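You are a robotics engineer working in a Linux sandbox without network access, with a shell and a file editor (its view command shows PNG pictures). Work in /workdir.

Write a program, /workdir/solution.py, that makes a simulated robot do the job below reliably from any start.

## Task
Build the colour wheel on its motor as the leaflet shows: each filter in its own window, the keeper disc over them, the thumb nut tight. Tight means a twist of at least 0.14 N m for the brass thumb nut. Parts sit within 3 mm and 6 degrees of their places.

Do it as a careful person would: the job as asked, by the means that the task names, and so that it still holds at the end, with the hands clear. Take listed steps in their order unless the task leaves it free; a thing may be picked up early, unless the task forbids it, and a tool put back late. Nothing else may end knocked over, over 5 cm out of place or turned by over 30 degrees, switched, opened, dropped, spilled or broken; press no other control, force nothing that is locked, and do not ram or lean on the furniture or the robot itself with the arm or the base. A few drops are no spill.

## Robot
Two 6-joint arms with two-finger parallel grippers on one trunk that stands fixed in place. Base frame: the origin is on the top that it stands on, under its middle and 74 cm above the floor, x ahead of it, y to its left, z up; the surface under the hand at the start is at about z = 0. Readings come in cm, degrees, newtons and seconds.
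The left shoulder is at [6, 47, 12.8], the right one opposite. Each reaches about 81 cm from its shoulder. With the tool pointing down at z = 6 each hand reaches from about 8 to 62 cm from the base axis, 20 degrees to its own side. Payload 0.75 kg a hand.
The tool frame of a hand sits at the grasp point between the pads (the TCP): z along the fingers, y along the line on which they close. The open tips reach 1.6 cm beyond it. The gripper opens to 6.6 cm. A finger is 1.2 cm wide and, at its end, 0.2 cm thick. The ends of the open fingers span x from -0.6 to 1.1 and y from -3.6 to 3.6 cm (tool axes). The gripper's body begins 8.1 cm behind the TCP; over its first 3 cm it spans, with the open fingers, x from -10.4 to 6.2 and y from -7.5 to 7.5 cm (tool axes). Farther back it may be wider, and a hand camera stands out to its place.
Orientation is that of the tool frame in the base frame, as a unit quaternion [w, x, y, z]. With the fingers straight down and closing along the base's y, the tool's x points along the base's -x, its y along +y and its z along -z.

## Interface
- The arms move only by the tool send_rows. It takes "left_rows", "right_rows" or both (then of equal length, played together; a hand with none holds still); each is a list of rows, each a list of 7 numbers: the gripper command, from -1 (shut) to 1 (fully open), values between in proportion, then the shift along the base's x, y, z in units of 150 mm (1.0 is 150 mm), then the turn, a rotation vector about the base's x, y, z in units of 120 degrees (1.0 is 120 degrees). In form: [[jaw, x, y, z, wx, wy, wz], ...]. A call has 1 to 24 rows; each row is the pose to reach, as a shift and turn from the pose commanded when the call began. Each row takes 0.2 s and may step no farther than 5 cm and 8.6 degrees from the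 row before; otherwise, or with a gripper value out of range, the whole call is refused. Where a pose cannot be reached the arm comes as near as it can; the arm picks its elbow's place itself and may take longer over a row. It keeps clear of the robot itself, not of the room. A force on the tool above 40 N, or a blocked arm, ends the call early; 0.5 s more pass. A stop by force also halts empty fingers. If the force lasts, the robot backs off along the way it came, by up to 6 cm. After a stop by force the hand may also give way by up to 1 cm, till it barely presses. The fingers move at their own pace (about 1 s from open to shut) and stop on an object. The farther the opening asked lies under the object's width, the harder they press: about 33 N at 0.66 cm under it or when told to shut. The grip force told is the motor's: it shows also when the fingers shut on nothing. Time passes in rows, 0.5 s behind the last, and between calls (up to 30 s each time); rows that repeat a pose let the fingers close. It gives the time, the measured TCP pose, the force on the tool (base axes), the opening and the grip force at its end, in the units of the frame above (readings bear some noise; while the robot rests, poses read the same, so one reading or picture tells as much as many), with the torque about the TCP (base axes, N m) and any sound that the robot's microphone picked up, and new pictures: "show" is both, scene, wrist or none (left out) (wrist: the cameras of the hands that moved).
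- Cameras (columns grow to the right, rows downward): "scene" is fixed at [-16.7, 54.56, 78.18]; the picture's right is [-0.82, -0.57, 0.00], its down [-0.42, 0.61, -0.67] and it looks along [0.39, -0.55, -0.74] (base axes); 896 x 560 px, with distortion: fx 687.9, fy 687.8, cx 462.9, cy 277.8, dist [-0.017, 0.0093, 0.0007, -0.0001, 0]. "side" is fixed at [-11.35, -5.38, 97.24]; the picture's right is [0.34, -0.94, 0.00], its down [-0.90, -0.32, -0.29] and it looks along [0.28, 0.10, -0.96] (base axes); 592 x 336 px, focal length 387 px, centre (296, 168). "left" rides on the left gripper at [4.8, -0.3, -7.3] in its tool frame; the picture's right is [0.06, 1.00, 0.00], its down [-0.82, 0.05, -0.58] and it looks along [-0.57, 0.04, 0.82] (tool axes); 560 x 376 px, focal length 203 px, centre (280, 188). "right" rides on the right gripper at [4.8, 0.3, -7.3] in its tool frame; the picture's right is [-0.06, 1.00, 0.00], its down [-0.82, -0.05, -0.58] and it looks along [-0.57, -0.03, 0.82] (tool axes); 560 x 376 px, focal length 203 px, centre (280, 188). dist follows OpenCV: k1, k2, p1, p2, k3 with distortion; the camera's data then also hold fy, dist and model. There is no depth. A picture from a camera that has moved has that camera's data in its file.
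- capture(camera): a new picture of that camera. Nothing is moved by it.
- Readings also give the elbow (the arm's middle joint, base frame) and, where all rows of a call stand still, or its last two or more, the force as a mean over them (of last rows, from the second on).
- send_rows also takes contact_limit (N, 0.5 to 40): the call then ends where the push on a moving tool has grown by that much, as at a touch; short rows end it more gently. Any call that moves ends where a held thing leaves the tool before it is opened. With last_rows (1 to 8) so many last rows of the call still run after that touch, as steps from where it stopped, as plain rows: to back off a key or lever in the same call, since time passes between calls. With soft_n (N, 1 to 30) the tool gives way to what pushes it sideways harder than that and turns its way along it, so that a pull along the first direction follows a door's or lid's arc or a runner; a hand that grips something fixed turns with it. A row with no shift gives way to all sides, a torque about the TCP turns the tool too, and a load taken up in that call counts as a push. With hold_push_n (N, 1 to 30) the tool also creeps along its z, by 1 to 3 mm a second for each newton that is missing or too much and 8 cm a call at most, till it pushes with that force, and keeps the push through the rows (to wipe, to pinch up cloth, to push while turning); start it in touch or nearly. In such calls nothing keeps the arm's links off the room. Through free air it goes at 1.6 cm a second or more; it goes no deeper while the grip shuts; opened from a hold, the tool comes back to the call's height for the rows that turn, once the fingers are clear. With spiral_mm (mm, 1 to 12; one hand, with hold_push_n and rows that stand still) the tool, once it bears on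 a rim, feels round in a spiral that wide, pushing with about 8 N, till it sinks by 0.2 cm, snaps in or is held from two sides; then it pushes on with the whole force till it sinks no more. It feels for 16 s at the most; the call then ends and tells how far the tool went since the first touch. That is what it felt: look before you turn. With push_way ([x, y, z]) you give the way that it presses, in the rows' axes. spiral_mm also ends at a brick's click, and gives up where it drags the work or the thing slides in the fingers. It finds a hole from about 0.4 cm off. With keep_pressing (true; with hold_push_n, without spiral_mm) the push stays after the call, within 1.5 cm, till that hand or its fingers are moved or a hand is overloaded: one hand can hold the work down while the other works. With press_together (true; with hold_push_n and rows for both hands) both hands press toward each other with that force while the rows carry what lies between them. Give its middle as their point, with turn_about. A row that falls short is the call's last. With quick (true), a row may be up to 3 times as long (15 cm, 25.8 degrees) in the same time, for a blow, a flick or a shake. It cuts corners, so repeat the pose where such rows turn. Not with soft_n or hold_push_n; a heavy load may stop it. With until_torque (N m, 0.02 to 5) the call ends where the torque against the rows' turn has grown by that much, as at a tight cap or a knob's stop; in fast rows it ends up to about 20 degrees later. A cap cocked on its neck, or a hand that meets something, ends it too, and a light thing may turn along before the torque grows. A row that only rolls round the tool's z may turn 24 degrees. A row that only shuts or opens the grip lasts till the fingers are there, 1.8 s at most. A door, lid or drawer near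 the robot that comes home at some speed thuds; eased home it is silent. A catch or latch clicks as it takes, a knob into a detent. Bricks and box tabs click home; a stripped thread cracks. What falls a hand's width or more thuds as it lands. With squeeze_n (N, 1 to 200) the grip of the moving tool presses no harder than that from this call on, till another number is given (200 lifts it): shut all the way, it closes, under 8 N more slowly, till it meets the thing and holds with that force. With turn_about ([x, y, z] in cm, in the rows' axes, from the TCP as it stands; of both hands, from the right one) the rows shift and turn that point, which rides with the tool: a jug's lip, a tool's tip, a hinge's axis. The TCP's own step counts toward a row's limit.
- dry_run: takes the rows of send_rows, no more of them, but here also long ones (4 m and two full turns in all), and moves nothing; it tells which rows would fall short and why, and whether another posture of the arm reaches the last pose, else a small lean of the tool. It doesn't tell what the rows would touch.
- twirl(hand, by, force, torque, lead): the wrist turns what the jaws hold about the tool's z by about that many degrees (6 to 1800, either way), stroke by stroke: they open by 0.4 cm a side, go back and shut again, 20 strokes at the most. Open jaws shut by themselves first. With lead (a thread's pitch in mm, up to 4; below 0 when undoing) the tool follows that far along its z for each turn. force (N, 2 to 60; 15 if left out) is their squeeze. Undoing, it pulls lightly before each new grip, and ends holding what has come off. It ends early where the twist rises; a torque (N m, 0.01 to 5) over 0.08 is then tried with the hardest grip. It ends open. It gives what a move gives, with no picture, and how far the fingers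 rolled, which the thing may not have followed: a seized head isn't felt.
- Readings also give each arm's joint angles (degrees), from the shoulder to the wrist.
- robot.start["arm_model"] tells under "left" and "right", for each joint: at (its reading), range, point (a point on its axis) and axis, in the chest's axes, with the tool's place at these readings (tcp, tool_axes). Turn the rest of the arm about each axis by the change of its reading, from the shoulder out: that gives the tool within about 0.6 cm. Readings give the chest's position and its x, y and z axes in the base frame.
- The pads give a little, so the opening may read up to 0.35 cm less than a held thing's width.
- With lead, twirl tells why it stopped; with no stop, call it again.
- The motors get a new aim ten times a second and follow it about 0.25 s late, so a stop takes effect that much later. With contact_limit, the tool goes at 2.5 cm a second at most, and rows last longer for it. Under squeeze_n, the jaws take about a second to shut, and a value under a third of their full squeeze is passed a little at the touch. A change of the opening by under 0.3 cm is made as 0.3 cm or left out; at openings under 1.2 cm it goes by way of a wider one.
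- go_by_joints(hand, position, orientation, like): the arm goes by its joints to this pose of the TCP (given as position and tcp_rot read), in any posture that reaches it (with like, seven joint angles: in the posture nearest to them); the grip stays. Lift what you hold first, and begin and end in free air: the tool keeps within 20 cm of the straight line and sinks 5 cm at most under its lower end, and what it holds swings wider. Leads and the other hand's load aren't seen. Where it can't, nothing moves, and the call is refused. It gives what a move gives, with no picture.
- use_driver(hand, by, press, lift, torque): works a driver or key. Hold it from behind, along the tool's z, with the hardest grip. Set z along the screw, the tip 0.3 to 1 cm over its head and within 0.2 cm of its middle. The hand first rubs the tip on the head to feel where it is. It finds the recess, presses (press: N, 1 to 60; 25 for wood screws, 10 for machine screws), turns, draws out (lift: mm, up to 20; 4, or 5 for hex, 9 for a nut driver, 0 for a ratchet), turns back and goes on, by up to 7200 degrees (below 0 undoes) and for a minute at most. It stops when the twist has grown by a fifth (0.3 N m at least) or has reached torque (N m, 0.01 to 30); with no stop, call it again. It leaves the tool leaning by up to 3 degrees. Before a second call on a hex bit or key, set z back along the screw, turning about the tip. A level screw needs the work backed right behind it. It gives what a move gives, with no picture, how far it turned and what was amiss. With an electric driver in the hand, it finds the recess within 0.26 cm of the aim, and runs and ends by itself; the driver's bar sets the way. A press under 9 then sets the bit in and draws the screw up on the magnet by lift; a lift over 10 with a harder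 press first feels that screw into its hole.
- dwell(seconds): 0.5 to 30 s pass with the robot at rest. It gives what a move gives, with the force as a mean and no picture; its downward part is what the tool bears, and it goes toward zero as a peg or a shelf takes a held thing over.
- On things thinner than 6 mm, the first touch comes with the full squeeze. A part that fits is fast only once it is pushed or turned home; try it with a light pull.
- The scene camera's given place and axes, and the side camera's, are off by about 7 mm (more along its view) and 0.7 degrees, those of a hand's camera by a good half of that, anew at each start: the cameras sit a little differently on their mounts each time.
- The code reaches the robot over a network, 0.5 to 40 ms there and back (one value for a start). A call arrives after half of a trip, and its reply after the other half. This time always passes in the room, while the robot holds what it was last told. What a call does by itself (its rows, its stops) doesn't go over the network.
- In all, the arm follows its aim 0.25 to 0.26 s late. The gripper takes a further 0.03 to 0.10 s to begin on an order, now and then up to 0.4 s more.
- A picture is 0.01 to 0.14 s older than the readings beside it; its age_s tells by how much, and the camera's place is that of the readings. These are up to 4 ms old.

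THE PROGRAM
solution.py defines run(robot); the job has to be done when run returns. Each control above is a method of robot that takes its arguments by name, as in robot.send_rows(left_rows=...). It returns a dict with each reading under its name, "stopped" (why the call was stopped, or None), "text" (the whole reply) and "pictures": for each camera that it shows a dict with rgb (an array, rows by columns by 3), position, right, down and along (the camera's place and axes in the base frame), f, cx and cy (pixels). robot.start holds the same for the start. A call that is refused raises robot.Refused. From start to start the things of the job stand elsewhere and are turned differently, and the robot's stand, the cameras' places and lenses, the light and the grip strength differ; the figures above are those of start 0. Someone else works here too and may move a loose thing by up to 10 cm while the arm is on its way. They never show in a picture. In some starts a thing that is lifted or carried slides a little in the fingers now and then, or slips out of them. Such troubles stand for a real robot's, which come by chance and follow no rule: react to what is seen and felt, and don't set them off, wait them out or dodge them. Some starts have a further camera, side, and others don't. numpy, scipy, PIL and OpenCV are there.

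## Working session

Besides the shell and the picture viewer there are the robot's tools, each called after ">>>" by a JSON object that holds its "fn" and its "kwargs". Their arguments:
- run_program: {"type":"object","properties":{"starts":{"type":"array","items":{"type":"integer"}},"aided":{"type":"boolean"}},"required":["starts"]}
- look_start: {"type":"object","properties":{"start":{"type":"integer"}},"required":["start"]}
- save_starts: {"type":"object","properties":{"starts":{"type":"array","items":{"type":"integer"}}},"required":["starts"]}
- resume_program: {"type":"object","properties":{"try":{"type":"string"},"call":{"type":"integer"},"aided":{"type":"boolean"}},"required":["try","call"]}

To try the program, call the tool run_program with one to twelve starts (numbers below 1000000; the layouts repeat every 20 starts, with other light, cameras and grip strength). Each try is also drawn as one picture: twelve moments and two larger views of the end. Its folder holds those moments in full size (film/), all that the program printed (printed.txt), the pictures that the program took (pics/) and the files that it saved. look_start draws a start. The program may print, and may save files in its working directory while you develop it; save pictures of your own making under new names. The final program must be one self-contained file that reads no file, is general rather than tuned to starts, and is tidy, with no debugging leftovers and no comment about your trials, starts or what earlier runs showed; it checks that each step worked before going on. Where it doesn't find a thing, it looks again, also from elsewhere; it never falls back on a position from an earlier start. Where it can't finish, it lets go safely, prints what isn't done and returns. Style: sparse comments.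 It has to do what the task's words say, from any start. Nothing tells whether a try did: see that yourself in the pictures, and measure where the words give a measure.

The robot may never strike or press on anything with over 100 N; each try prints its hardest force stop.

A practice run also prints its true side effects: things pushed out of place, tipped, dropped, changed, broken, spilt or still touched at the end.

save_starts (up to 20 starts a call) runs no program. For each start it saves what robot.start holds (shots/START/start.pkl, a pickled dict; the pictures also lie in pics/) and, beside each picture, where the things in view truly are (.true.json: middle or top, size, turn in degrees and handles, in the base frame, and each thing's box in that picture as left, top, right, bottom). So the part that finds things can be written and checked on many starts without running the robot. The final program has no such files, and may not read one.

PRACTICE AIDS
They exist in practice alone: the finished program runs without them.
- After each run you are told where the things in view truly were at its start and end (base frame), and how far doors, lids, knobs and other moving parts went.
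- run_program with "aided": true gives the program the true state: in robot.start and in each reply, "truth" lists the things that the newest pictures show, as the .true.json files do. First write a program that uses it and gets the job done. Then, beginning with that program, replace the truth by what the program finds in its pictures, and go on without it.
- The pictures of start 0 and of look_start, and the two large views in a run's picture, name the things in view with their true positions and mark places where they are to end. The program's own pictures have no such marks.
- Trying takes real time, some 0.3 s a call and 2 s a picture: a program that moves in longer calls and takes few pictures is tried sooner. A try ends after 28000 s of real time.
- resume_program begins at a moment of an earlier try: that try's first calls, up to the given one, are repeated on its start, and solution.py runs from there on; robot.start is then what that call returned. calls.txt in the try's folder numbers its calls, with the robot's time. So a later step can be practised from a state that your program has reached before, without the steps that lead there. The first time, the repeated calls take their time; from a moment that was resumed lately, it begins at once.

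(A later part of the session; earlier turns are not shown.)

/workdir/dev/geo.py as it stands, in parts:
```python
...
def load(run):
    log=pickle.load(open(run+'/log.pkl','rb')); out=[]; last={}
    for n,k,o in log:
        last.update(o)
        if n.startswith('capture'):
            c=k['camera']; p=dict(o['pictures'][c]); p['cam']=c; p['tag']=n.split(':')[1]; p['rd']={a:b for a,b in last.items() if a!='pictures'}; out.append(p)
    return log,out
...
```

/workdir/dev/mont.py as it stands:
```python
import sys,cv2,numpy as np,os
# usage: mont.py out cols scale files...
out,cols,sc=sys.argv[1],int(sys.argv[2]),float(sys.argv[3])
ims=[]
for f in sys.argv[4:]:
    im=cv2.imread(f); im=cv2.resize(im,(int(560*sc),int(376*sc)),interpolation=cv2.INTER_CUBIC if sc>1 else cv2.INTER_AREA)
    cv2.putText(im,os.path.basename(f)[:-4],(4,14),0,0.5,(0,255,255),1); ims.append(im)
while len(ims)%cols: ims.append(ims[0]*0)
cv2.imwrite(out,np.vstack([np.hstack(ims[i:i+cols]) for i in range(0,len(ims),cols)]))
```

```bash
cd /workdir; cat dev/lib0.py dev/t6.py dev/t7.py dev/t8.py dev/ba.py; cat solution.py
```

```text
import numpy as np, pickle, cv2
from scipy.spatial.transform import Rotation as Rot
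DOWN=np.diag([-1.,1,-1])
def Rz(d): return Rot.from_euler('z',d,degrees=True).as_matrix()
def Ry(d): return Rot.from_euler('y',d,degrees=True).as_matrix()
def Rx(d): return Rot.from_euler('x',d,degrees=True).as_matrix()
class Bot:
    def __init__(s,robot):
        s.r=robot; s.last=dict(robot.start); s.jaw={'left':1.,'right':1.}; s.log=[('start',{},robot.start)]
    def call(s,name,tag='',**k):
        o=getattr(s.r,name)(**k); s.last.update(o); s.log.append((name+':'+tag,k,o)); return o
    def pose(s,h):
        q=s.last[h+'_tcp_rot']; return np.array(s.last[h+'_position']),Rot.from_quat([q[1],q[2],q[3],q[0]]).as_matrix()
    def shift(s,h,d,w=(0,0,0),jaw=None,step=3.,hold=0,tag='',**k):
        if jaw is not None: s.jaw[h]=jaw
        d=np.array(d,float); w=np.array(w,float)
        n=int(max(1,np.ceil(np.linalg.norm(d)/step),np.ceil(np.linalg.norm(w)/7.5)))
        if n+hold>24:
            s.shift(h,d/2,w/2,step=step); return s.shift(h,d/2,w/2,step=step,hold=hold,tag=tag,**k)
        rows=[[s.jaw[h],*(d*min(i,n)/n/15),*(w*min(i,n)/n/120)] for i in range(1,n+1+hold)]
        rows=[[float(x) for x in r] for r in rows]
        return s.call('send_rows',tag,**{h+'_rows':rows},**k)
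    def go(s,h,p,R,n=1,**k):
        for i in range(n):
            p0,R0=s.pose(h)
            o=s.shift(h,np.array(p)-p0,Rot.from_matrix(R@R0.T).as_rotvec(degrees=True),**k)
            if o['stopped']: print('STOP',o['stopped'])
        return o
    def pic(s,c,tag=''):
        return s.call('capture',tag,camera=c)
    def save(s,n='log.pkl'): pickle.dump(s.log,open(n,'wb'))
import sys; sys.path.insert(0,'dev')
from ba import *
from kin import *
run=sys.argv[1]
log,P=load(run); st=log[0][2]
m=[t for t in st['truth'] if t['name']=='motor plate'][0]['centre']; W=T_(Rz(0),[m[0],m[1],0])
def model(zp):
    x0,x1,y=-9,9,8.5
    E=[line([x0,-y,zp],[x1,-y,zp],30),line([x1,-y,zp],[x1,y,zp],30),line([x1,y,zp],[x0,y,zp],30),line([x0,y,zp],[x0,-y,zp],30)]
    E+=[ring(.365,.97,12,(a,b)) for a in (-7.5,7.5) for b in (-7,7)]
    return np.vstack(E)
E=model(.8)
def fit(p,T,mask,reaches):
    T0=T
    for reach in reaches:
        uv,nr=normals(p,T,E); d,s=find(p,uv,nr,reach); ok=inside(p,uv,mask)&(s>4)
        if reach>6: ok[120:]=False
        q=uv+nr*d[:,None]
        def res(x):
            Tn=T@exp(x); return np.r_[((proj(p,app(Tn,E[:,:3]))-q)*nr).sum(1)[ok],diff(inv(Tn),inv(T0))*[1,1,1,20,20,20]*(1 if reach>5 else .1)]
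        r=least_squares(res,np.zeros(6),loss='cauchy',f_scale=max(.4,reach/5),max_nfev=12); T=T@exp(r.x)
    return T,(np.abs(r.fun)<.5).sum(),np.median(np.abs(r.fun))
out={}
for h in ('left','right'):
    V=[p for p in P if p['cam']==h and p['tag']=='plate']; mask=fmask(V); K=Kin(st,h); O=[]; corr=np.eye(4)
    for p in V:
        C0=camT(p); T,n,e=max([fit(p,inv(c@C0)@W,mask,(25,16,10,6,4,3,2,2)) for c in (np.eye(4),corr)],key=lambda r:r[1])
        C=W@inv(T); 
        if n>80: corr=C@inv(C0)
        tool=toolT(p['rd'],h); d=diff(C@inv(C0)@tool,tool)
        print(h,n,round(e,2),d[:3],np.degrees(d[3:]),p['rd'][h+'_joint angles'])
        if n>70: O.append((K.read(p['rd'])[0],C0,C,p['rd']))
    out[h]=(K,O)
pickle.dump(out,open(run+'/cal.pkl','wb'))
import sys; sys.path.insert(0,'dev')
from kin import *
np.set_printoptions(precision=2,suppress=True,linewidth=170)
def grav(K,q):
    T,J,pt=K.fk(q); ax=J[3:].T
    ms=[(1,(pt[1]+pt[2])/2,.8),(2,(pt[2]+pt[3])/2,.35),(3,(pt[3]+pt[4])/2,.4),(4,pt[5],.12),(5,app(T,[-1,0,-9]),.6)]
    return np.array([sum(ax[j]@np.cross(c-pt[j],[0,0,-9.81*m]) for i,c,m in ms if i>=j)/100 for j in range(6)])
for run in sys.argv[1:]:
  D=pickle.load(open(run+'/cal.pkl','rb'))
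  for h,(K,O) in D.items():
    for mode in ('off','off+base','off+base+grav'):
        def pred(x,q,C0,rd):
            dq=x[:6]+(x[18:24]*grav(K,q) if 'grav' in mode else 0)
            F0=K.fk(q)[0]; F=K.fk(q+dq)[0]
            B=T_(p=K.pt[1])@exp(x[12:18])@T_(p=-K.pt[1]) if 'base' in mode else np.eye(4)
            return B@F@inv(F0)@C0@exp(x[6:12])
        sig=np.r_[[.03]*6,[.3]*3,[.006]*3,[.3]*3,[.01]*3,[.01]*6]
        def errs(x):
            r=[]
            for q,C0,C,rd in O:
                X=inv(C0)@toolT(rd,h); r.append(diff(pred(x,q,C0,rd)@X,C@X))
            return np.array(r)
        r=least_squares(lambda x:np.r_[(errs(x)/([.04]*3+[.002]*3)).ravel(),x/sig],np.zeros(24),loss='soft_l1'); x=r.x; e=errs(x)
        print(run,h,mode,len(O),'mad',np.median(np.abs(e),0)*1.48*[10,10,10,57,57,57],'\n    off',np.degrees(x[:6]),'mount',x[6:9],np.degrees(x[9:12]),'base',x[12:15],np.degrees(x[15:18]),'grav',np.degrees(x[18:]))
import sys; sys.path.insert(0,'dev')
from ba import *
from kin import *
mounts={('0','left'):[-.49,-.2,.37,.48,.05,.04],('0','right'):[-.06,.23,-.1,.26,.28,.14],('7','left'):[.02,.21,-.25,-.28,.37,.1],('7','right'):[.29,.09,-.15,.03,.02,.06]}
V=[];Ms=[];M0=[];ids=[]
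for i,(s,h) in enumerate(mounts):
    log,P=load('runs/004_start'+s); pp=[p for p in P if p['cam']==h]
    A=[inv(toolT(p['rd'],h))@camT(p) for p in pp]; N=T_(Rot.from_matrix([a[:3,:3] for a in A]).mean().as_matrix(),np.mean([a[:3,3] for a in A],0))
    if s=='0': print(h,N.round(4))
    m=np.array(mounts[s,h]); M0.append(N@exp(np.r_[m[:3],np.radians(m[3:])]))
    for p in pp:
        if p['tag']=='finger' and p['rd'][h+'_width']>1: V.append(p); ids.append(i)
# vertices: a (outer edge, up), b (tip, camera side), c (tip, far side), d (inner edge, up)
g0=np.array([.6,.15,1.6, .25,.55, .6,0,1.6, -.6,0, -.2,.06])
def model(g,w):
    b=g[:3]; a=b+3*np.array([g[3],g[4],-1]); c0=g[5:8]; c=np.r_[g[8:10],g[7]]; d=c+5*np.array([g[10],g[11],-1])
    E=np.vstack([line(b+(a-b)*.05,a,14),line(c0+(c-c0)*.15,c0+(c-c0)*.85,5),line(c+(d-c)*.05,d,16)]); E[:,1]+=w/2
    return np.vstack([E,E*[1,-1,1,1,-1,1]])
g=g0.copy(); Ms=list(M0)
for it,reach in enumerate([14,10,8,6,4,3,2,2]):
    obs=[]
    for p,i in zip(V,ids):
        uv,nr=normals(p,inv(Ms[i]),model(g,p['rd'][p['cam']+'_width'])); d,s=find(p,uv,nr,reach); obs.append((uv+nr*d[:,None],nr,inside(p,uv)&(s>8)))
    def res(x):
        gg=g+x[:12]; r=[(gg-g0)*np.array([1,1,100,1,1,1,1,100,1,1,1,1]),[100*(gg[0]-gg[5])]]; Mn=[M@exp(x[12+6*i:18+6*i]) for i,M in enumerate(Ms)]
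        for a,b in zip(Mn,M0): r.append(diff(a,b)/[.02,.02,.3,.002,.002,.003]*.3)
        for p,i,(q,nr,ok) in zip(V,ids,obs): r.append(((proj(p,app(inv(Mn[i]),model(gg,p['rd'][p['cam']+'_width'])[:,:3]))-q)*nr).sum(1)[ok])
        return np.concatenate(r)
    x=least_squares(res,np.zeros(36),loss='cauchy',f_scale=max(.5,reach/4),max_nfev=12).x; g=g+x[:12]; Ms=[M@exp(x[12+6*i:18+6*i]) for i,M in enumerate(Ms)]
print(g.round(3).tolist(),np.median(np.abs(res(x*0))))
for a,b in zip(Ms,M0): print(diff(a,b)*[1,1,1,57,57,57],a[:3,3])
ims=[draw(V[k],[proj(V[k],app(inv(Ms[ids[k]]),model(g,V[k]['rd'][V[k]['cam']+'_width'])[:,:3]))],2)[240:640,240:900] for k in (0,6,12)]
cv2.imwrite('dev/b.png',np.hstack(ims))
from geo import *
np.set_printoptions(precision=2,suppress=True,linewidth=150)
def ba(V,Ts,model,g0,fixed,mask,reaches=(10,8,6,4,3,3,2,2),prior=None):
    names=list(g0); g=np.array([g0[n] for n in names],float); gi=g.copy(); w=np.array([1000 if n in fixed else 1 for n in names]); m=len(g); T0=list(Ts)
    M=lambda g:model(**dict(zip(names,g)))
    for it,reach in enumerate(reaches):
        obs=[]
        for p,T in zip(V,Ts):
            uv,nr=normals(p,T,M(g)); d,s=find(p,uv,nr,reach); ok=inside(p,uv,mask)&(s>3)
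            obs.append((uv+nr*d[:,None],nr,ok))
        def res(x):
            gg=g+x[:m]; E=M(gg); r=[(gg-gi)*w*(10 if it<2 else 1)]
            for i,(p,T,(q,nr,ok)) in enumerate(zip(V,Ts,obs)):
                Tn=T@exp(x[m+6*i:m+6+6*i])
                r.append((((proj(p,app(Tn,E[:,:3]))-q)*nr).sum(1))[ok])
                if prior: r.append(prior*Rot.from_matrix(T0[i][:3,:3].T@Tn[:3,:3]).as_rotvec(degrees=True))
            return np.concatenate(r)
        x=least_squares(res,np.zeros(m+6*len(V)),loss='cauchy',f_scale=max(.4,reach/5),max_nfev=15).x
        g=g+x[:m]; Ts=[T@exp(x[m+6*i:m+6+6*i]) for i,T in enumerate(Ts)]
    print({n:round(float(v),3) for n,v in zip(names,g)}, np.median(np.abs(res(x*0))))
    return M(g),Ts
def report(V,Ts,W):
    for p,T in zip(V,Ts):
        h=p['cam'];C=W@inv(T); C0=camT(p); tool=toolT(p['rd'],h); tt=C@inv(C0)@tool
        print('tool',tool[:3,3],'dtcp',tt[:3,3]-tool[:3,3],'drot',Rot.from_matrix(C[:3,:3]@C0[:3,:3].T).as_rotvec(degrees=True),p['rd'][h+'_joint angles'])
def fmask(L):
    g=np.max([cv2.GaussianBlur(p['rgb'].mean(2),(0,0),1) for p in L],0)
    return cv2.dilate((g<80).astype(np.uint8),np.ones((7,7)))>0
import sys,os
sys.path.insert(0,'/workdir/dev')
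from lib0 import *
from kin import *
def run(robot):
    b=Bot(robot)
    home={'left':[22,38,22],'right':[22,-38,22]}
    for h in home: b.go(h,home[h],DOWN)
    out={}
    for h,p in (('left',[25,2,14]),('right',[25,-15,8])):
        K=Kin(robot.start,h)
        b.go(h,p,DOWN,hold=3)
        for j,st in enumerate([.05,.15,.12,.1,.06,.08]):
            c=0;L=[]
            for s in [1]*12+[-1]*24+[1]*18:
                q,_=K.read(b.last); v=K.fk(q)[1][:,j]*np.radians(st*s)
                b.shift(h,v[:3],np.degrees(v[3:])); c+=st*s
                L.append(np.r_[c,np.degrees(K.read(b.last)[0])])
            out[h,j]=np.array(L)
        b.go(h,home[h],DOWN)
    pickle.dump(out,open('steps.pkl','wb'))
```

View /workdir/start0/pics/000_scene.png

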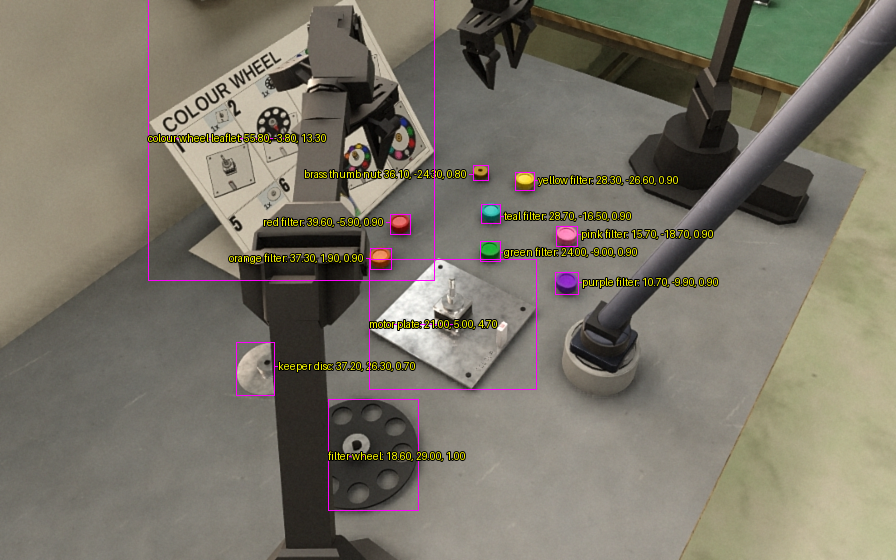

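```bash
cd /workdir; ls runs/003_start0 runs/003_start0/pics | head -80; ls runs/004_start0/pics | wc -l; cat shots/0/pics/*scene*.true.json | head -c 3000; python -c "
import pickle
s=pickle.load(open('shots/0/start.pkl','rb'))
print(s.keys()); print(s['arm_model']); print({k:v for k,v in s['pictures']['scene'].items() if k!='rgb'}); print({k:v for k,v in s['pictures']['left'].items() if k!='rgb'})"
```

```text
runs/003_start0:
calls.txt
film
film.png
log.pkl
pics
printed.txt
solution.py

runs/003_start0/pics:
000_left.json
000_left.png
000_right.json
000_right.png
000_scene.json
000_scene.png
000_side.json
000_side.png
003_left.json
003_left.png
006_left.json
006_left.png
008_left.json
008_left.png
010_left.json
010_left.png
012_left.json
012_left.png
015_left.json
015_left.png
017_left.json
017_left.png
021_left.json
021_left.png
023_left.json
023_left.png
025_left.json
025_left.png
028_left.json
028_left.png
030_left.json
030_left.png
032_left.json
032_left.png
035_scene.json
035_scene.png
036_side.json
036_side.png
038_right.json
038_right.png
040_right.json
040_right.png
042_right.json
042_right.png
045_right.json
045_right.png
048_right.json
048_right.png
050_right.json
050_right.png
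96
{"time_s": 0.0, "things": [{"name": "filter wheel", "centre": [18.6, 29.0, 1.0], "size": [15.1, 15.1, 2.0], "yaw": 142.0, "tilt": 0, "foot_top_z": [0.0, 2.0], "box": [328, 399, 418, 510]}, {"name": "red filter", "centre": [39.6, -5.9, 0.9], "size": [3.2, 3.2, 1.8], "yaw": -25.0, "tilt": 0, "foot_top_z": [0.0, 1.8], "box": [390, 214, 410, 234]}, {"name": "green filter", "centre": [24.0, -9.0, 0.9], "size": [3.2, 3.2, 1.8], "yaw": -131.0, "tilt": 0, "foot_top_z": [0.0, 1.8], "box": [480, 241, 500, 261]}, {"name": "blue filter", "centre": [38.3, 8.9, 0.9], "size": [3.2, 3.2, 1.8], "yaw": -57.0, "tilt": 0, "foot_top_z": [0.0, 1.8]}, {"name": "yellow filter", "centre": [28.3, -26.6, 0.9], "size": [3.2, 3.2, 1.8], "yaw": -161.0, "tilt": 0, "foot_top_z": [0.0, 1.8], "box": [515, 172, 534, 190]}, {"name": "purple filter", "centre": [10.7, -9.9, 0.9], "size": [3.2, 3.2, 1.8], "yaw": 168.0, "tilt": 0, "foot_top_z": [0.0, 1.8], "box": [555, 272, 578, 294]}, {"name": "orange filter", "centre": [37.3, 1.9, 0.9], "size": [3.2, 3.2, 1.8], "yaw": -56.0, "tilt": 0, "foot_top_z": [0.0, 1.8], "box": [370, 248, 391, 269]}, {"name": "teal filter", "centre": [28.7, -16.5, 0.9], "size": [3.2, 3.2, 1.8], "yaw": 21.0, "tilt": 0, "foot_top_z": [0.0, 1.8], "box": [481, 204, 500, 223]}, {"name": "pink filter", "centre": [15.7, -18.7, 0.9], "size": [3.2, 3.2, 1.8], "yaw": 103.0, "tilt": 0, "foot_top_z": [0.0, 1.8], "box": [556, 226, 577, 246]}, {"name": "keeper disc", "centre": [37.2, 26.3, 0.7], "size": [8.9, 8.9, 1.4], "yaw": -12.0, "tilt": 0, "foot_top_z": [0.0, 1.4], "box": [236, 342, 274, 395]}, {"name": "brass thumb nut", "centre": [36.1, -24.3, 0.8], "size": [2.6, 2.6, 1.5], "yaw": 69.0, "tilt": 0, "foot_top_z": [0.0, 1.5], "box": [473, 165, 488, 180]}, {"name": "motor plate", "centre": [21.0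, 5.0, 4.7], "size": [17.0, 18.0, 9.4], "yaw": -90.0, "tilt": 0, "foot_top_z": [0.0, 9.4], "box": [369, 259, 536, 389]}, {"name": "colour wheel leaflet", "centre": [55.8, -3.8, 13.3], "size": [42.0, 19.3, 26.5], "yaw": -88.0, "tilt": 0, "foot_top_z": [0.0, 26.5], "box": [148, -5, 434, 280]}]}dict_keys(['stopped', 'text', 'time_s', 'left_position', 'left_tcp_rot', 'left_contact_force', 'left_ft_torque', 'left_width', 'left_grasp_force', 'left_joint angles', 'left_elbow', 'right_position', 'right_tcp_rot', 'right_contact_force', 'right_ft_torque', 'right_width', 'right_grasp_force', 'right_joint angles', 'right_elbow', 'chest position', 'chest axes', 'pictures', 'arm_model'])
{'left': {'at': [55.42, 35.54, 0.0, 39.37, 0.03, 106.13, 55.12], 'range': [[-175.0, 175.0], [-104.0, 70.0], [0.0, 0.0], [2.0, 178.0], [-175.0, 175.0], [-105.0, 126.0], [-175.0, 175.0]], 'point': [[6.0, 47.0, -4.8], [6.0, 47.0, 0.0], [6.0, 47.0, 0.0], [18.65, 28.65, 20.95], [29.61, 12.75, 26.16], [35.09, 4.81, 28.76], [34.98, 4.96, 18.29]], 'axis': [[0.0, 0.0, -1.0], [0.8233, 0.5676, 0.0], [0.0, 0.0, 0.0], [0.8233, 0.5676, 0.0], [-0.548, 0.7949, -0.2603], [0.8234, 0.5675, -0.0004], [0.0107, -0.0148, 0.9998]], 'slides': [False, False, False, False, False, False, False], 'tcp': [34.88, 5.1, 8.79], 'tool_axes': [[-0.9999, 0.0044, 0.01], [0.0046, 0.9999, 0.0147], [-0.0099, 0.0148, -0.9998]]}, 'right': {'at': [38.64, -1.55, 0.0, 93.74, -0.06, 88.65, 38.36], 'range': [[-175.0, 175.0], [-104.0, 70.0], [0.0, 0.0], [2.0, 178.0], [-175.0, 175.0], [-105.0, 126.0], [-175.0, 175.0]], 'point': [[6.0, -47.0, -4.8], [6.0, -47.0, 0.0], [6.0, -47.0, 0.0], [10.02, -43.79, 30.15], [25.63, -31.31, 29.39], [33.43, -25.07, 29.01], [33.32, -25.17, 18.53]], 'axis': [[0.0, 0.0, 1.0], [-0.6244, 0.7811, 0.0], [0.0, 0.0, 0.0], [-0.6244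, 0.7811, 0.0], [0.7805, 0.624, -0.0382], [-0.6245, 0.781, -0.001], [-0.0108, -0.0099, -0.9999]], 'slides': [False, False, False, False, False, False, False], 'tcp': [33.22, -25.27, 9.03], 'tool_axes': [[-0.9999, -0.0042, 0.0101], [-0.0043, 0.9999, -0.0099], [-0.0101, -0.0099, -0.9999]]}}
{'position': array([-16.7 ,  54.56,  78.18]), 'right': array([-0.8192, -0.5735,  0.    ]), 'down': array([-0.425 ,  0.6071, -0.6715]), 'along': array([ 0.3851, -0.55  , -0.741 ]), 'f': 687.9, 'cx': 462.9, 'cy': 277.8, 'fy': 687.8, 'dist': array([-0.017 ,  0.0093,  0.0007, -0.0001,  0.    ]), 'model': 'radial', 'age_s': 0.051}
{'position': array([30.19,  4.68, 28.92]), 'right': array([-0.0531,  0.9985,  0.0154]), 'down': array([0.823, 0.035, 0.567]), 'along': array([ 0.5656,  0.0427, -0.8236]), 'f': 202.6, 'cx': 280.0, 'cy': 188.0, 'age_s': 0.043}
```

```bash
cd /workdir; python - <<'E'
import sys; sys.path.insert(0,'dev')
from geo import *
for r in ('003_start0','004_start0','004_start7'):
    log,P=load('runs/'+r)
    print(r,[(i,p['cam'][0],p['tag']) for i,p in enumerate(P)])
E
python dev/mont.py dev/a.png 3 1 runs/003_start0/pics/003_left.png runs/003_start0/pics/008_left.png runs/003_start0/pics/015_left.png runs/003_start0/pics/021_left.png runs/003_start0/pics/025_left.png runs/003_start0/pics/030_left.png runs/003_start0/pics/038_right.png runs/003_start0/pics/042_right.png runs/003_start0/pics/048_right.png
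```

```text
003_start0 [(0, 'l', 'wheel'), (1, 'l', 'wheel'), (2, 'l', 'wheel'), (3, 'l', 'wheel'), (4, 'l', 'keeper'), (5, 'l', 'keeper'), (6, 'l', 'keeper'), (7, 'l', 'motor'), (8, 'l', 'motor'), (9, 'l', 'motor'), (10, 'l', 'motor'), (11, 'l', 'motor'), (12, 'l', 'motor'), (13, 's', ''), (14, 's', ''), (15, 'r', 'nut'), (16, 'r', 'nut'), (17, 'r', 'filter'), (18, 'r', 'filter'), (19, 'r', 'leaflet'), (20, 'r', 'leaflet')]
004_start0 [(0, 'l', 'finger'), (1, 'l', 'finger'), (2, 'l', 'finger'), (3, 'l', 'finger'), (4, 'l', 'finger'), (5, 'l', 'plate'), (6, 'l', 'plate'), (7, 'l', 'plate'), (8, 'l', 'plate'), (9, 'l', 'plate'), (10, 'l', 'plate'), (11, 'l', 'plate'), (12, 'l', 'plate'), (13, 'l', 'plate'), (14, 'l', 'plate'), (15, 'l', 'plate'), (16, 'l', 'plate'), (17, 'l', 'plate'), (18, 'l', 'plate'), (19, 'l', 'plate'), (20, 'l', 'plate'), (21, 'l', 'plate'), (22, 'r', 'finger'), (23, 'r', 'finger'), (24, 'r', 'finger'), (25, 'r', 'finger'), (26, 'r', 'finger'), (27, 'r', 'plate'), (28, 'r', 'plate'), (29, 'r', 'plate'), (30, 'r', 'plate'), (31, 'r', 'plate'), (32, 'r', 'plate'), (33, 'r', 'plate'), (34, 'r', 'plate'), (35, 'r', 'plate'), (36, 'r', 'plate'), (37, 'r', 'plate'), (38, 'r', 'plate'), (39, 'r', 'plate'), (40, 'r', 'plate'), (41, 'r', 'plate'), (42, 'r', 'plate'), (43, 'r', 'plate')]
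004_start7 [(0, 'l', 'finger'), (1, 'l', 'finger'), (2, 'l', 'finger'), (3, 'l', 'finger'), (4, 'l', 'finger'), (5, 'l', 'plate'), (6, 'l', 'plate'), (7, 'l', 'plate'), (8, 'l', 'plate'), (9, 'l', 'plate'), (10, 'l', 'plate'), (11, 'l', 'plate'), (12, 'l', 'plate'), (13, 'l', 'plate'), (14, 'l', 'plate'), (15, 'l', 'plate'), (16, 'l', 'plate'), (17, 'l', 'plate'), (18, 'l', 'plate'), (19, 'l', 'plate'), (20, 'l', 'plate'), (21, 'l', 'plate'), (22, 'r', 'finger'), (23, 'r', 'finger'), (24, 'r', 'finger'), (25, 'r', 'finger'), (26, 'r', 'finger'), (27, 'r', 'plate'), (28, 'r', 'plate'), (29, 'r', 'plate'), (30, 'r', 'plate'), (31, 'r', 'plate'), (32, 'r', 'plate'), (33, 'r', 'plate'), (34, 'r', 'plate'), (35, 'r', 'plate'), (36, 'r', 'plate'), (37, 'r', 'plate'), (38, 'r', 'plate'), (39, 'r', 'plate'), (40, 'r', 'plate'), (41, 'r', 'plate'), (42, 'r', 'plate'), (43, 'r', 'plate')]
```

View /workdir/dev/a.png

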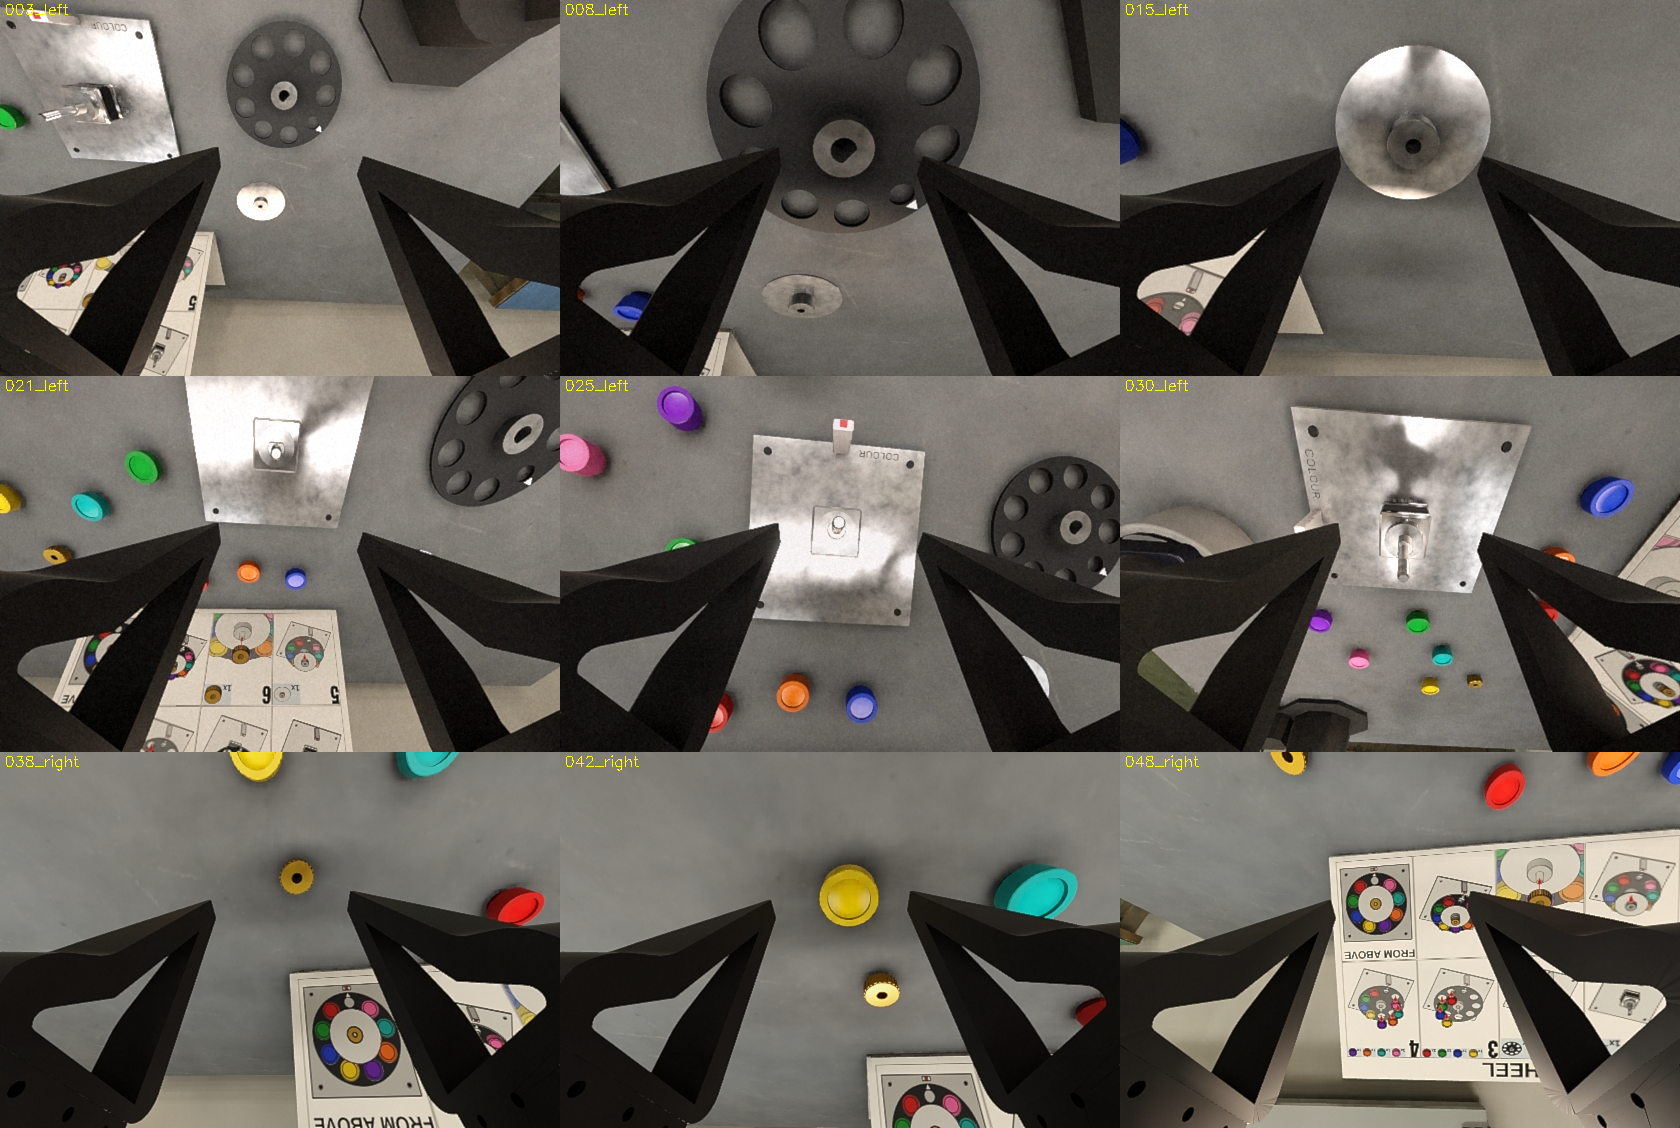

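```bash
cd /workdir; cat dev/plot.py; python - <<'E'
import pickle,numpy as np
np.set_printoptions(precision=2,suppress=True,linewidth=220)
o=pickle.load(open('runs/006_start27/steps.pkl','rb'))
for (h,j),L in o.items():
    print(h,j,'cmd step',L[1,0]-L[0,0]); print((L[:,1+j]-L[0,1+j]))
E
```

```text
import numpy as np,cv2
def plot(series,w=300,h=300,title='',lim=None):
    im=np.full((h,w,3),255,np.uint8); A=np.vstack(series); lo,hi=(A.min(0),A.max(0)) if lim is None else lim
    hi=np.maximum(hi,lo+1e-6)
    for s,c in zip(series,[(0,0,0),(0,0,255),(255,0,0),(0,160,0),(200,0,200),(0,160,200)]*3):
        u=((s-lo)/(hi-lo)*[w-30,-(h-40)]+[15,h-15]).astype(int); cv2.polylines(im,[u],False,c,1,cv2.LINE_AA)
        for p in u: cv2.circle(im,tuple(int(x) for x in p),2,c,-1)
    cv2.putText(im,f'{title} x {lo[0]:.2f}..{hi[0]:.2f} y {lo[1]:.2f}..{hi[1]:.2f}',(2,12),0,.38,(0,0,0),1); cv2.rectangle(im,(0,0),(w-1,h-1),(150,150,150))
    return im
left 0 cmd step 0.05
[ 0.    0.2   0.2   0.25  0.27  0.31  0.37  0.37  0.37  0.41  0.54  0.66  0.66  0.66  0.66  0.66  0.67  0.67  0.6   0.59  0.51  0.42  0.42  0.28  0.28  0.28  0.16  0.07 -0.02 -0.14 -0.15 -0.15 -0.21 -0.22 -0.22 -0.33
 -0.33 -0.33 -0.34 -0.34 -0.34 -0.32 -0.29 -0.09 -0.07  0.05  0.05  0.06  0.06  0.06  0.18  0.31  0.31  0.43]
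left 1 cmd step 0.15
[ 0.    0.    0.03  0.11  0.12  0.45  0.66  0.7   0.73  1.26  1.42  1.56  1.59  1.61  1.61  1.63  1.63  1.6   1.58  1.56  1.56  1.53  1.36  1.37  1.02  0.93  0.78  0.74  0.71  0.66  0.47  0.32  0.16  0.12 -0.23 -0.33
 -0.36 -0.36 -0.38 -0.38 -0.36 -0.4  -0.4  -0.4  -0.4  -0.42 -0.41 -0.39 -0.38  0.07  0.08  0.29  0.31  0.36]
left 2 cmd step 0.12
[ 0.   -0.05 -0.1  -0.12  0.35  0.39  0.45  0.55  0.8   1.08  1.12  1.1   1.11  1.11  1.1   1.07  1.05  0.99  0.8   0.45  0.37  0.39  0.29  0.12  0.04 -0.01 -0.51 -0.53 -0.93 -1.   -1.11 -1.11 -1.2  -1.22 -1.22 -1.21
 -1.21 -1.22 -1.19 -0.85 -0.86 -0.88 -0.89 -0.89 -0.89 -0.58 -0.55 -0.32 -0.29 -0.23 -0.01  0.01  0.03  0.31]
left 3 cmd step 0.1
[ 0.    0.04  0.04  0.51  0.51  0.52  0.51  0.89  0.89  0.89  0.89  0.94  0.98  0.98  0.98  0.99  0.99  0.99  0.99  1.    1.    0.32  0.32  0.32  0.32  0.32  0.32  0.32 -0.11 -0.29 -0.29 -0.29 -0.29 -0.29 -0.97 -0.97
 -0.97 -0.75 -0.73 -0.73 -0.75 -0.75 -0.75 -0.58 -0.37 -0.36 -0.01 -0.   -0.    0.17  0.17  0.17  0.17  0.31]
left 4 cmd step 0.06
[ 0.    0.03  0.06  0.06  0.07  0.04  0.04  0.26  0.35  0.36  0.37  0.37  0.38  0.38  0.36  0.36  0.39  0.43  0.44  0.56  0.56  0.56  0.1   0.09  0.09  0.1   0.1   0.14  0.13 -0.34 -0.42 -0.42 -0.42 -0.41 -0.42 -0.42
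 -0.42 -0.45 -0.37 -0.36 -0.33 -0.33 -0.33 -0.29 -0.29 -0.28 -0.34 -0.33 -0.33 -0.18  0.12  0.33  0.35  0.36]
left 5 cmd step 0.08
[ 0.    0.    0.    0.    0.42  0.48  0.48  0.49  0.49  0.49  0.49  0.82  0.82  0.81  0.81  0.81  0.53  0.53  0.53  0.54  0.54  0.54  0.54  0.22  0.22  0.22  0.22 -0.1  -0.1  -0.1  -0.09 -0.48 -0.59 -0.59 -0.79 -0.79
 -0.9  -0.9  -0.9  -0.89 -0.36 -0.36 -0.36 -0.35 -0.39 -0.4  -0.4  -0.08  0.02  0.01  0.12  0.12  0.12  0.12]
right 0 cmd step 0.05
[ 0.   -0.02  0.01  0.02  0.03  0.21  0.27  0.3   0.37  0.55  0.57  0.57  0.56  0.56  0.56  0.56  0.57  0.57  0.57  0.57  0.44  0.44  0.29  0.28  0.29  0.13  0.12  0.12 -0.02 -0.03 -0.2  -0.21 -0.21 -0.36 -0.36 -0.37
 -0.37 -0.58 -0.58 -0.58 -0.58 -0.58 -0.58 -0.42 -0.42 -0.25 -0.1  -0.1  -0.09 -0.09  0.1   0.1   0.27  0.28]
right 1 cmd step 0.15
[ 0.    0.03  0.09  0.29  0.47  0.66  0.78  0.91  1.08  1.18  1.24  1.6   1.65  1.64  1.64  1.64  1.64  1.61  1.59  1.6   1.59  1.58  1.22  1.2   1.06  1.06  0.95  0.57  0.54  0.28 -0.18 -0.21 -0.23 -0.24 -0.35 -0.51
 -0.53 -0.57 -0.57 -0.58 -0.6  -0.59 -0.58 -0.58 -0.58 -0.56 -0.36  0.08  0.1   0.16  0.3   0.44  0.49  0.5 ]
right 2 cmd step 0.12
[ 0.   -0.02  0.    0.3   0.35  0.77  0.78  0.8   1.06  1.23  1.28  1.27  1.25  1.25  1.25  1.27  1.17  1.13  1.12  1.03  0.8   0.66  0.64  0.61  0.38  0.36  0.34  0.17  0.06 -0.21 -0.26 -0.27 -0.76 -1.05 -1.1  -1.16
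 -1.16 -1.17 -1.16 -1.16 -1.16 -1.04 -0.62 -0.6  -0.57 -0.44 -0.28 -0.14  0.01  0.07  0.17  0.29  0.44  0.53]
right 3 cmd step 0.1
[ 0.    0.01  0.4   0.42  0.42  0.45  0.84  0.91  0.9   0.9   0.9   0.9   0.9   0.9   0.9   0.9   0.9   0.89  0.89  0.89  0.89  0.43  0.43  0.43  0.02  0.01 -0.01 -0.01 -0.01 -0.49 -0.49 -0.49 -0.49 -0.95 -0.97 -0.97
 -0.97 -0.97 -0.97 -0.97 -0.57 -0.56 -0.56 -0.56 -0.2  -0.13 -0.13 -0.12 -0.11  0.22  0.22  0.27  0.27  0.65]
right 4 cmd step 0.06
[ 0.    0.    0.31  0.31  0.31  0.32  0.33  0.33  0.33  0.34  0.6   0.68  0.67  0.67  0.68  0.67  0.67  0.67  0.67  0.22  0.22  0.22  0.22  0.22  0.21  0.21  0.21  0.19 -0.29 -0.29 -0.29 -0.29 -0.29 -0.29 -0.29 -0.29
 -0.26 -0.26 -0.26 -0.26 -0.26 -0.26 -0.26 -0.26 -0.26 -0.25 -0.08  0.02  0.02  0.02  0.04  0.04  0.02  0.19]
right 5 cmd step 0.08
[ 0.    0.    0.01  0.01  0.38  0.38  0.38  0.38  0.38  0.86  0.86  0.86  0.86  0.86  0.86  0.86  0.86  0.55  0.55  0.55  0.55  0.55  0.55  0.28  0.28  0.28  0.28 -0.14 -0.14 -0.14 -0.14 -0.45 -0.45 -0.45 -0.45 -0.73
 -0.73 -0.73 -0.73 -0.73 -0.73 -0.73 -0.36 -0.26 -0.26 -0.26 -0.26 -0.26 -0.21 -0.21 -0.21  0.17  0.17  0.17]
```

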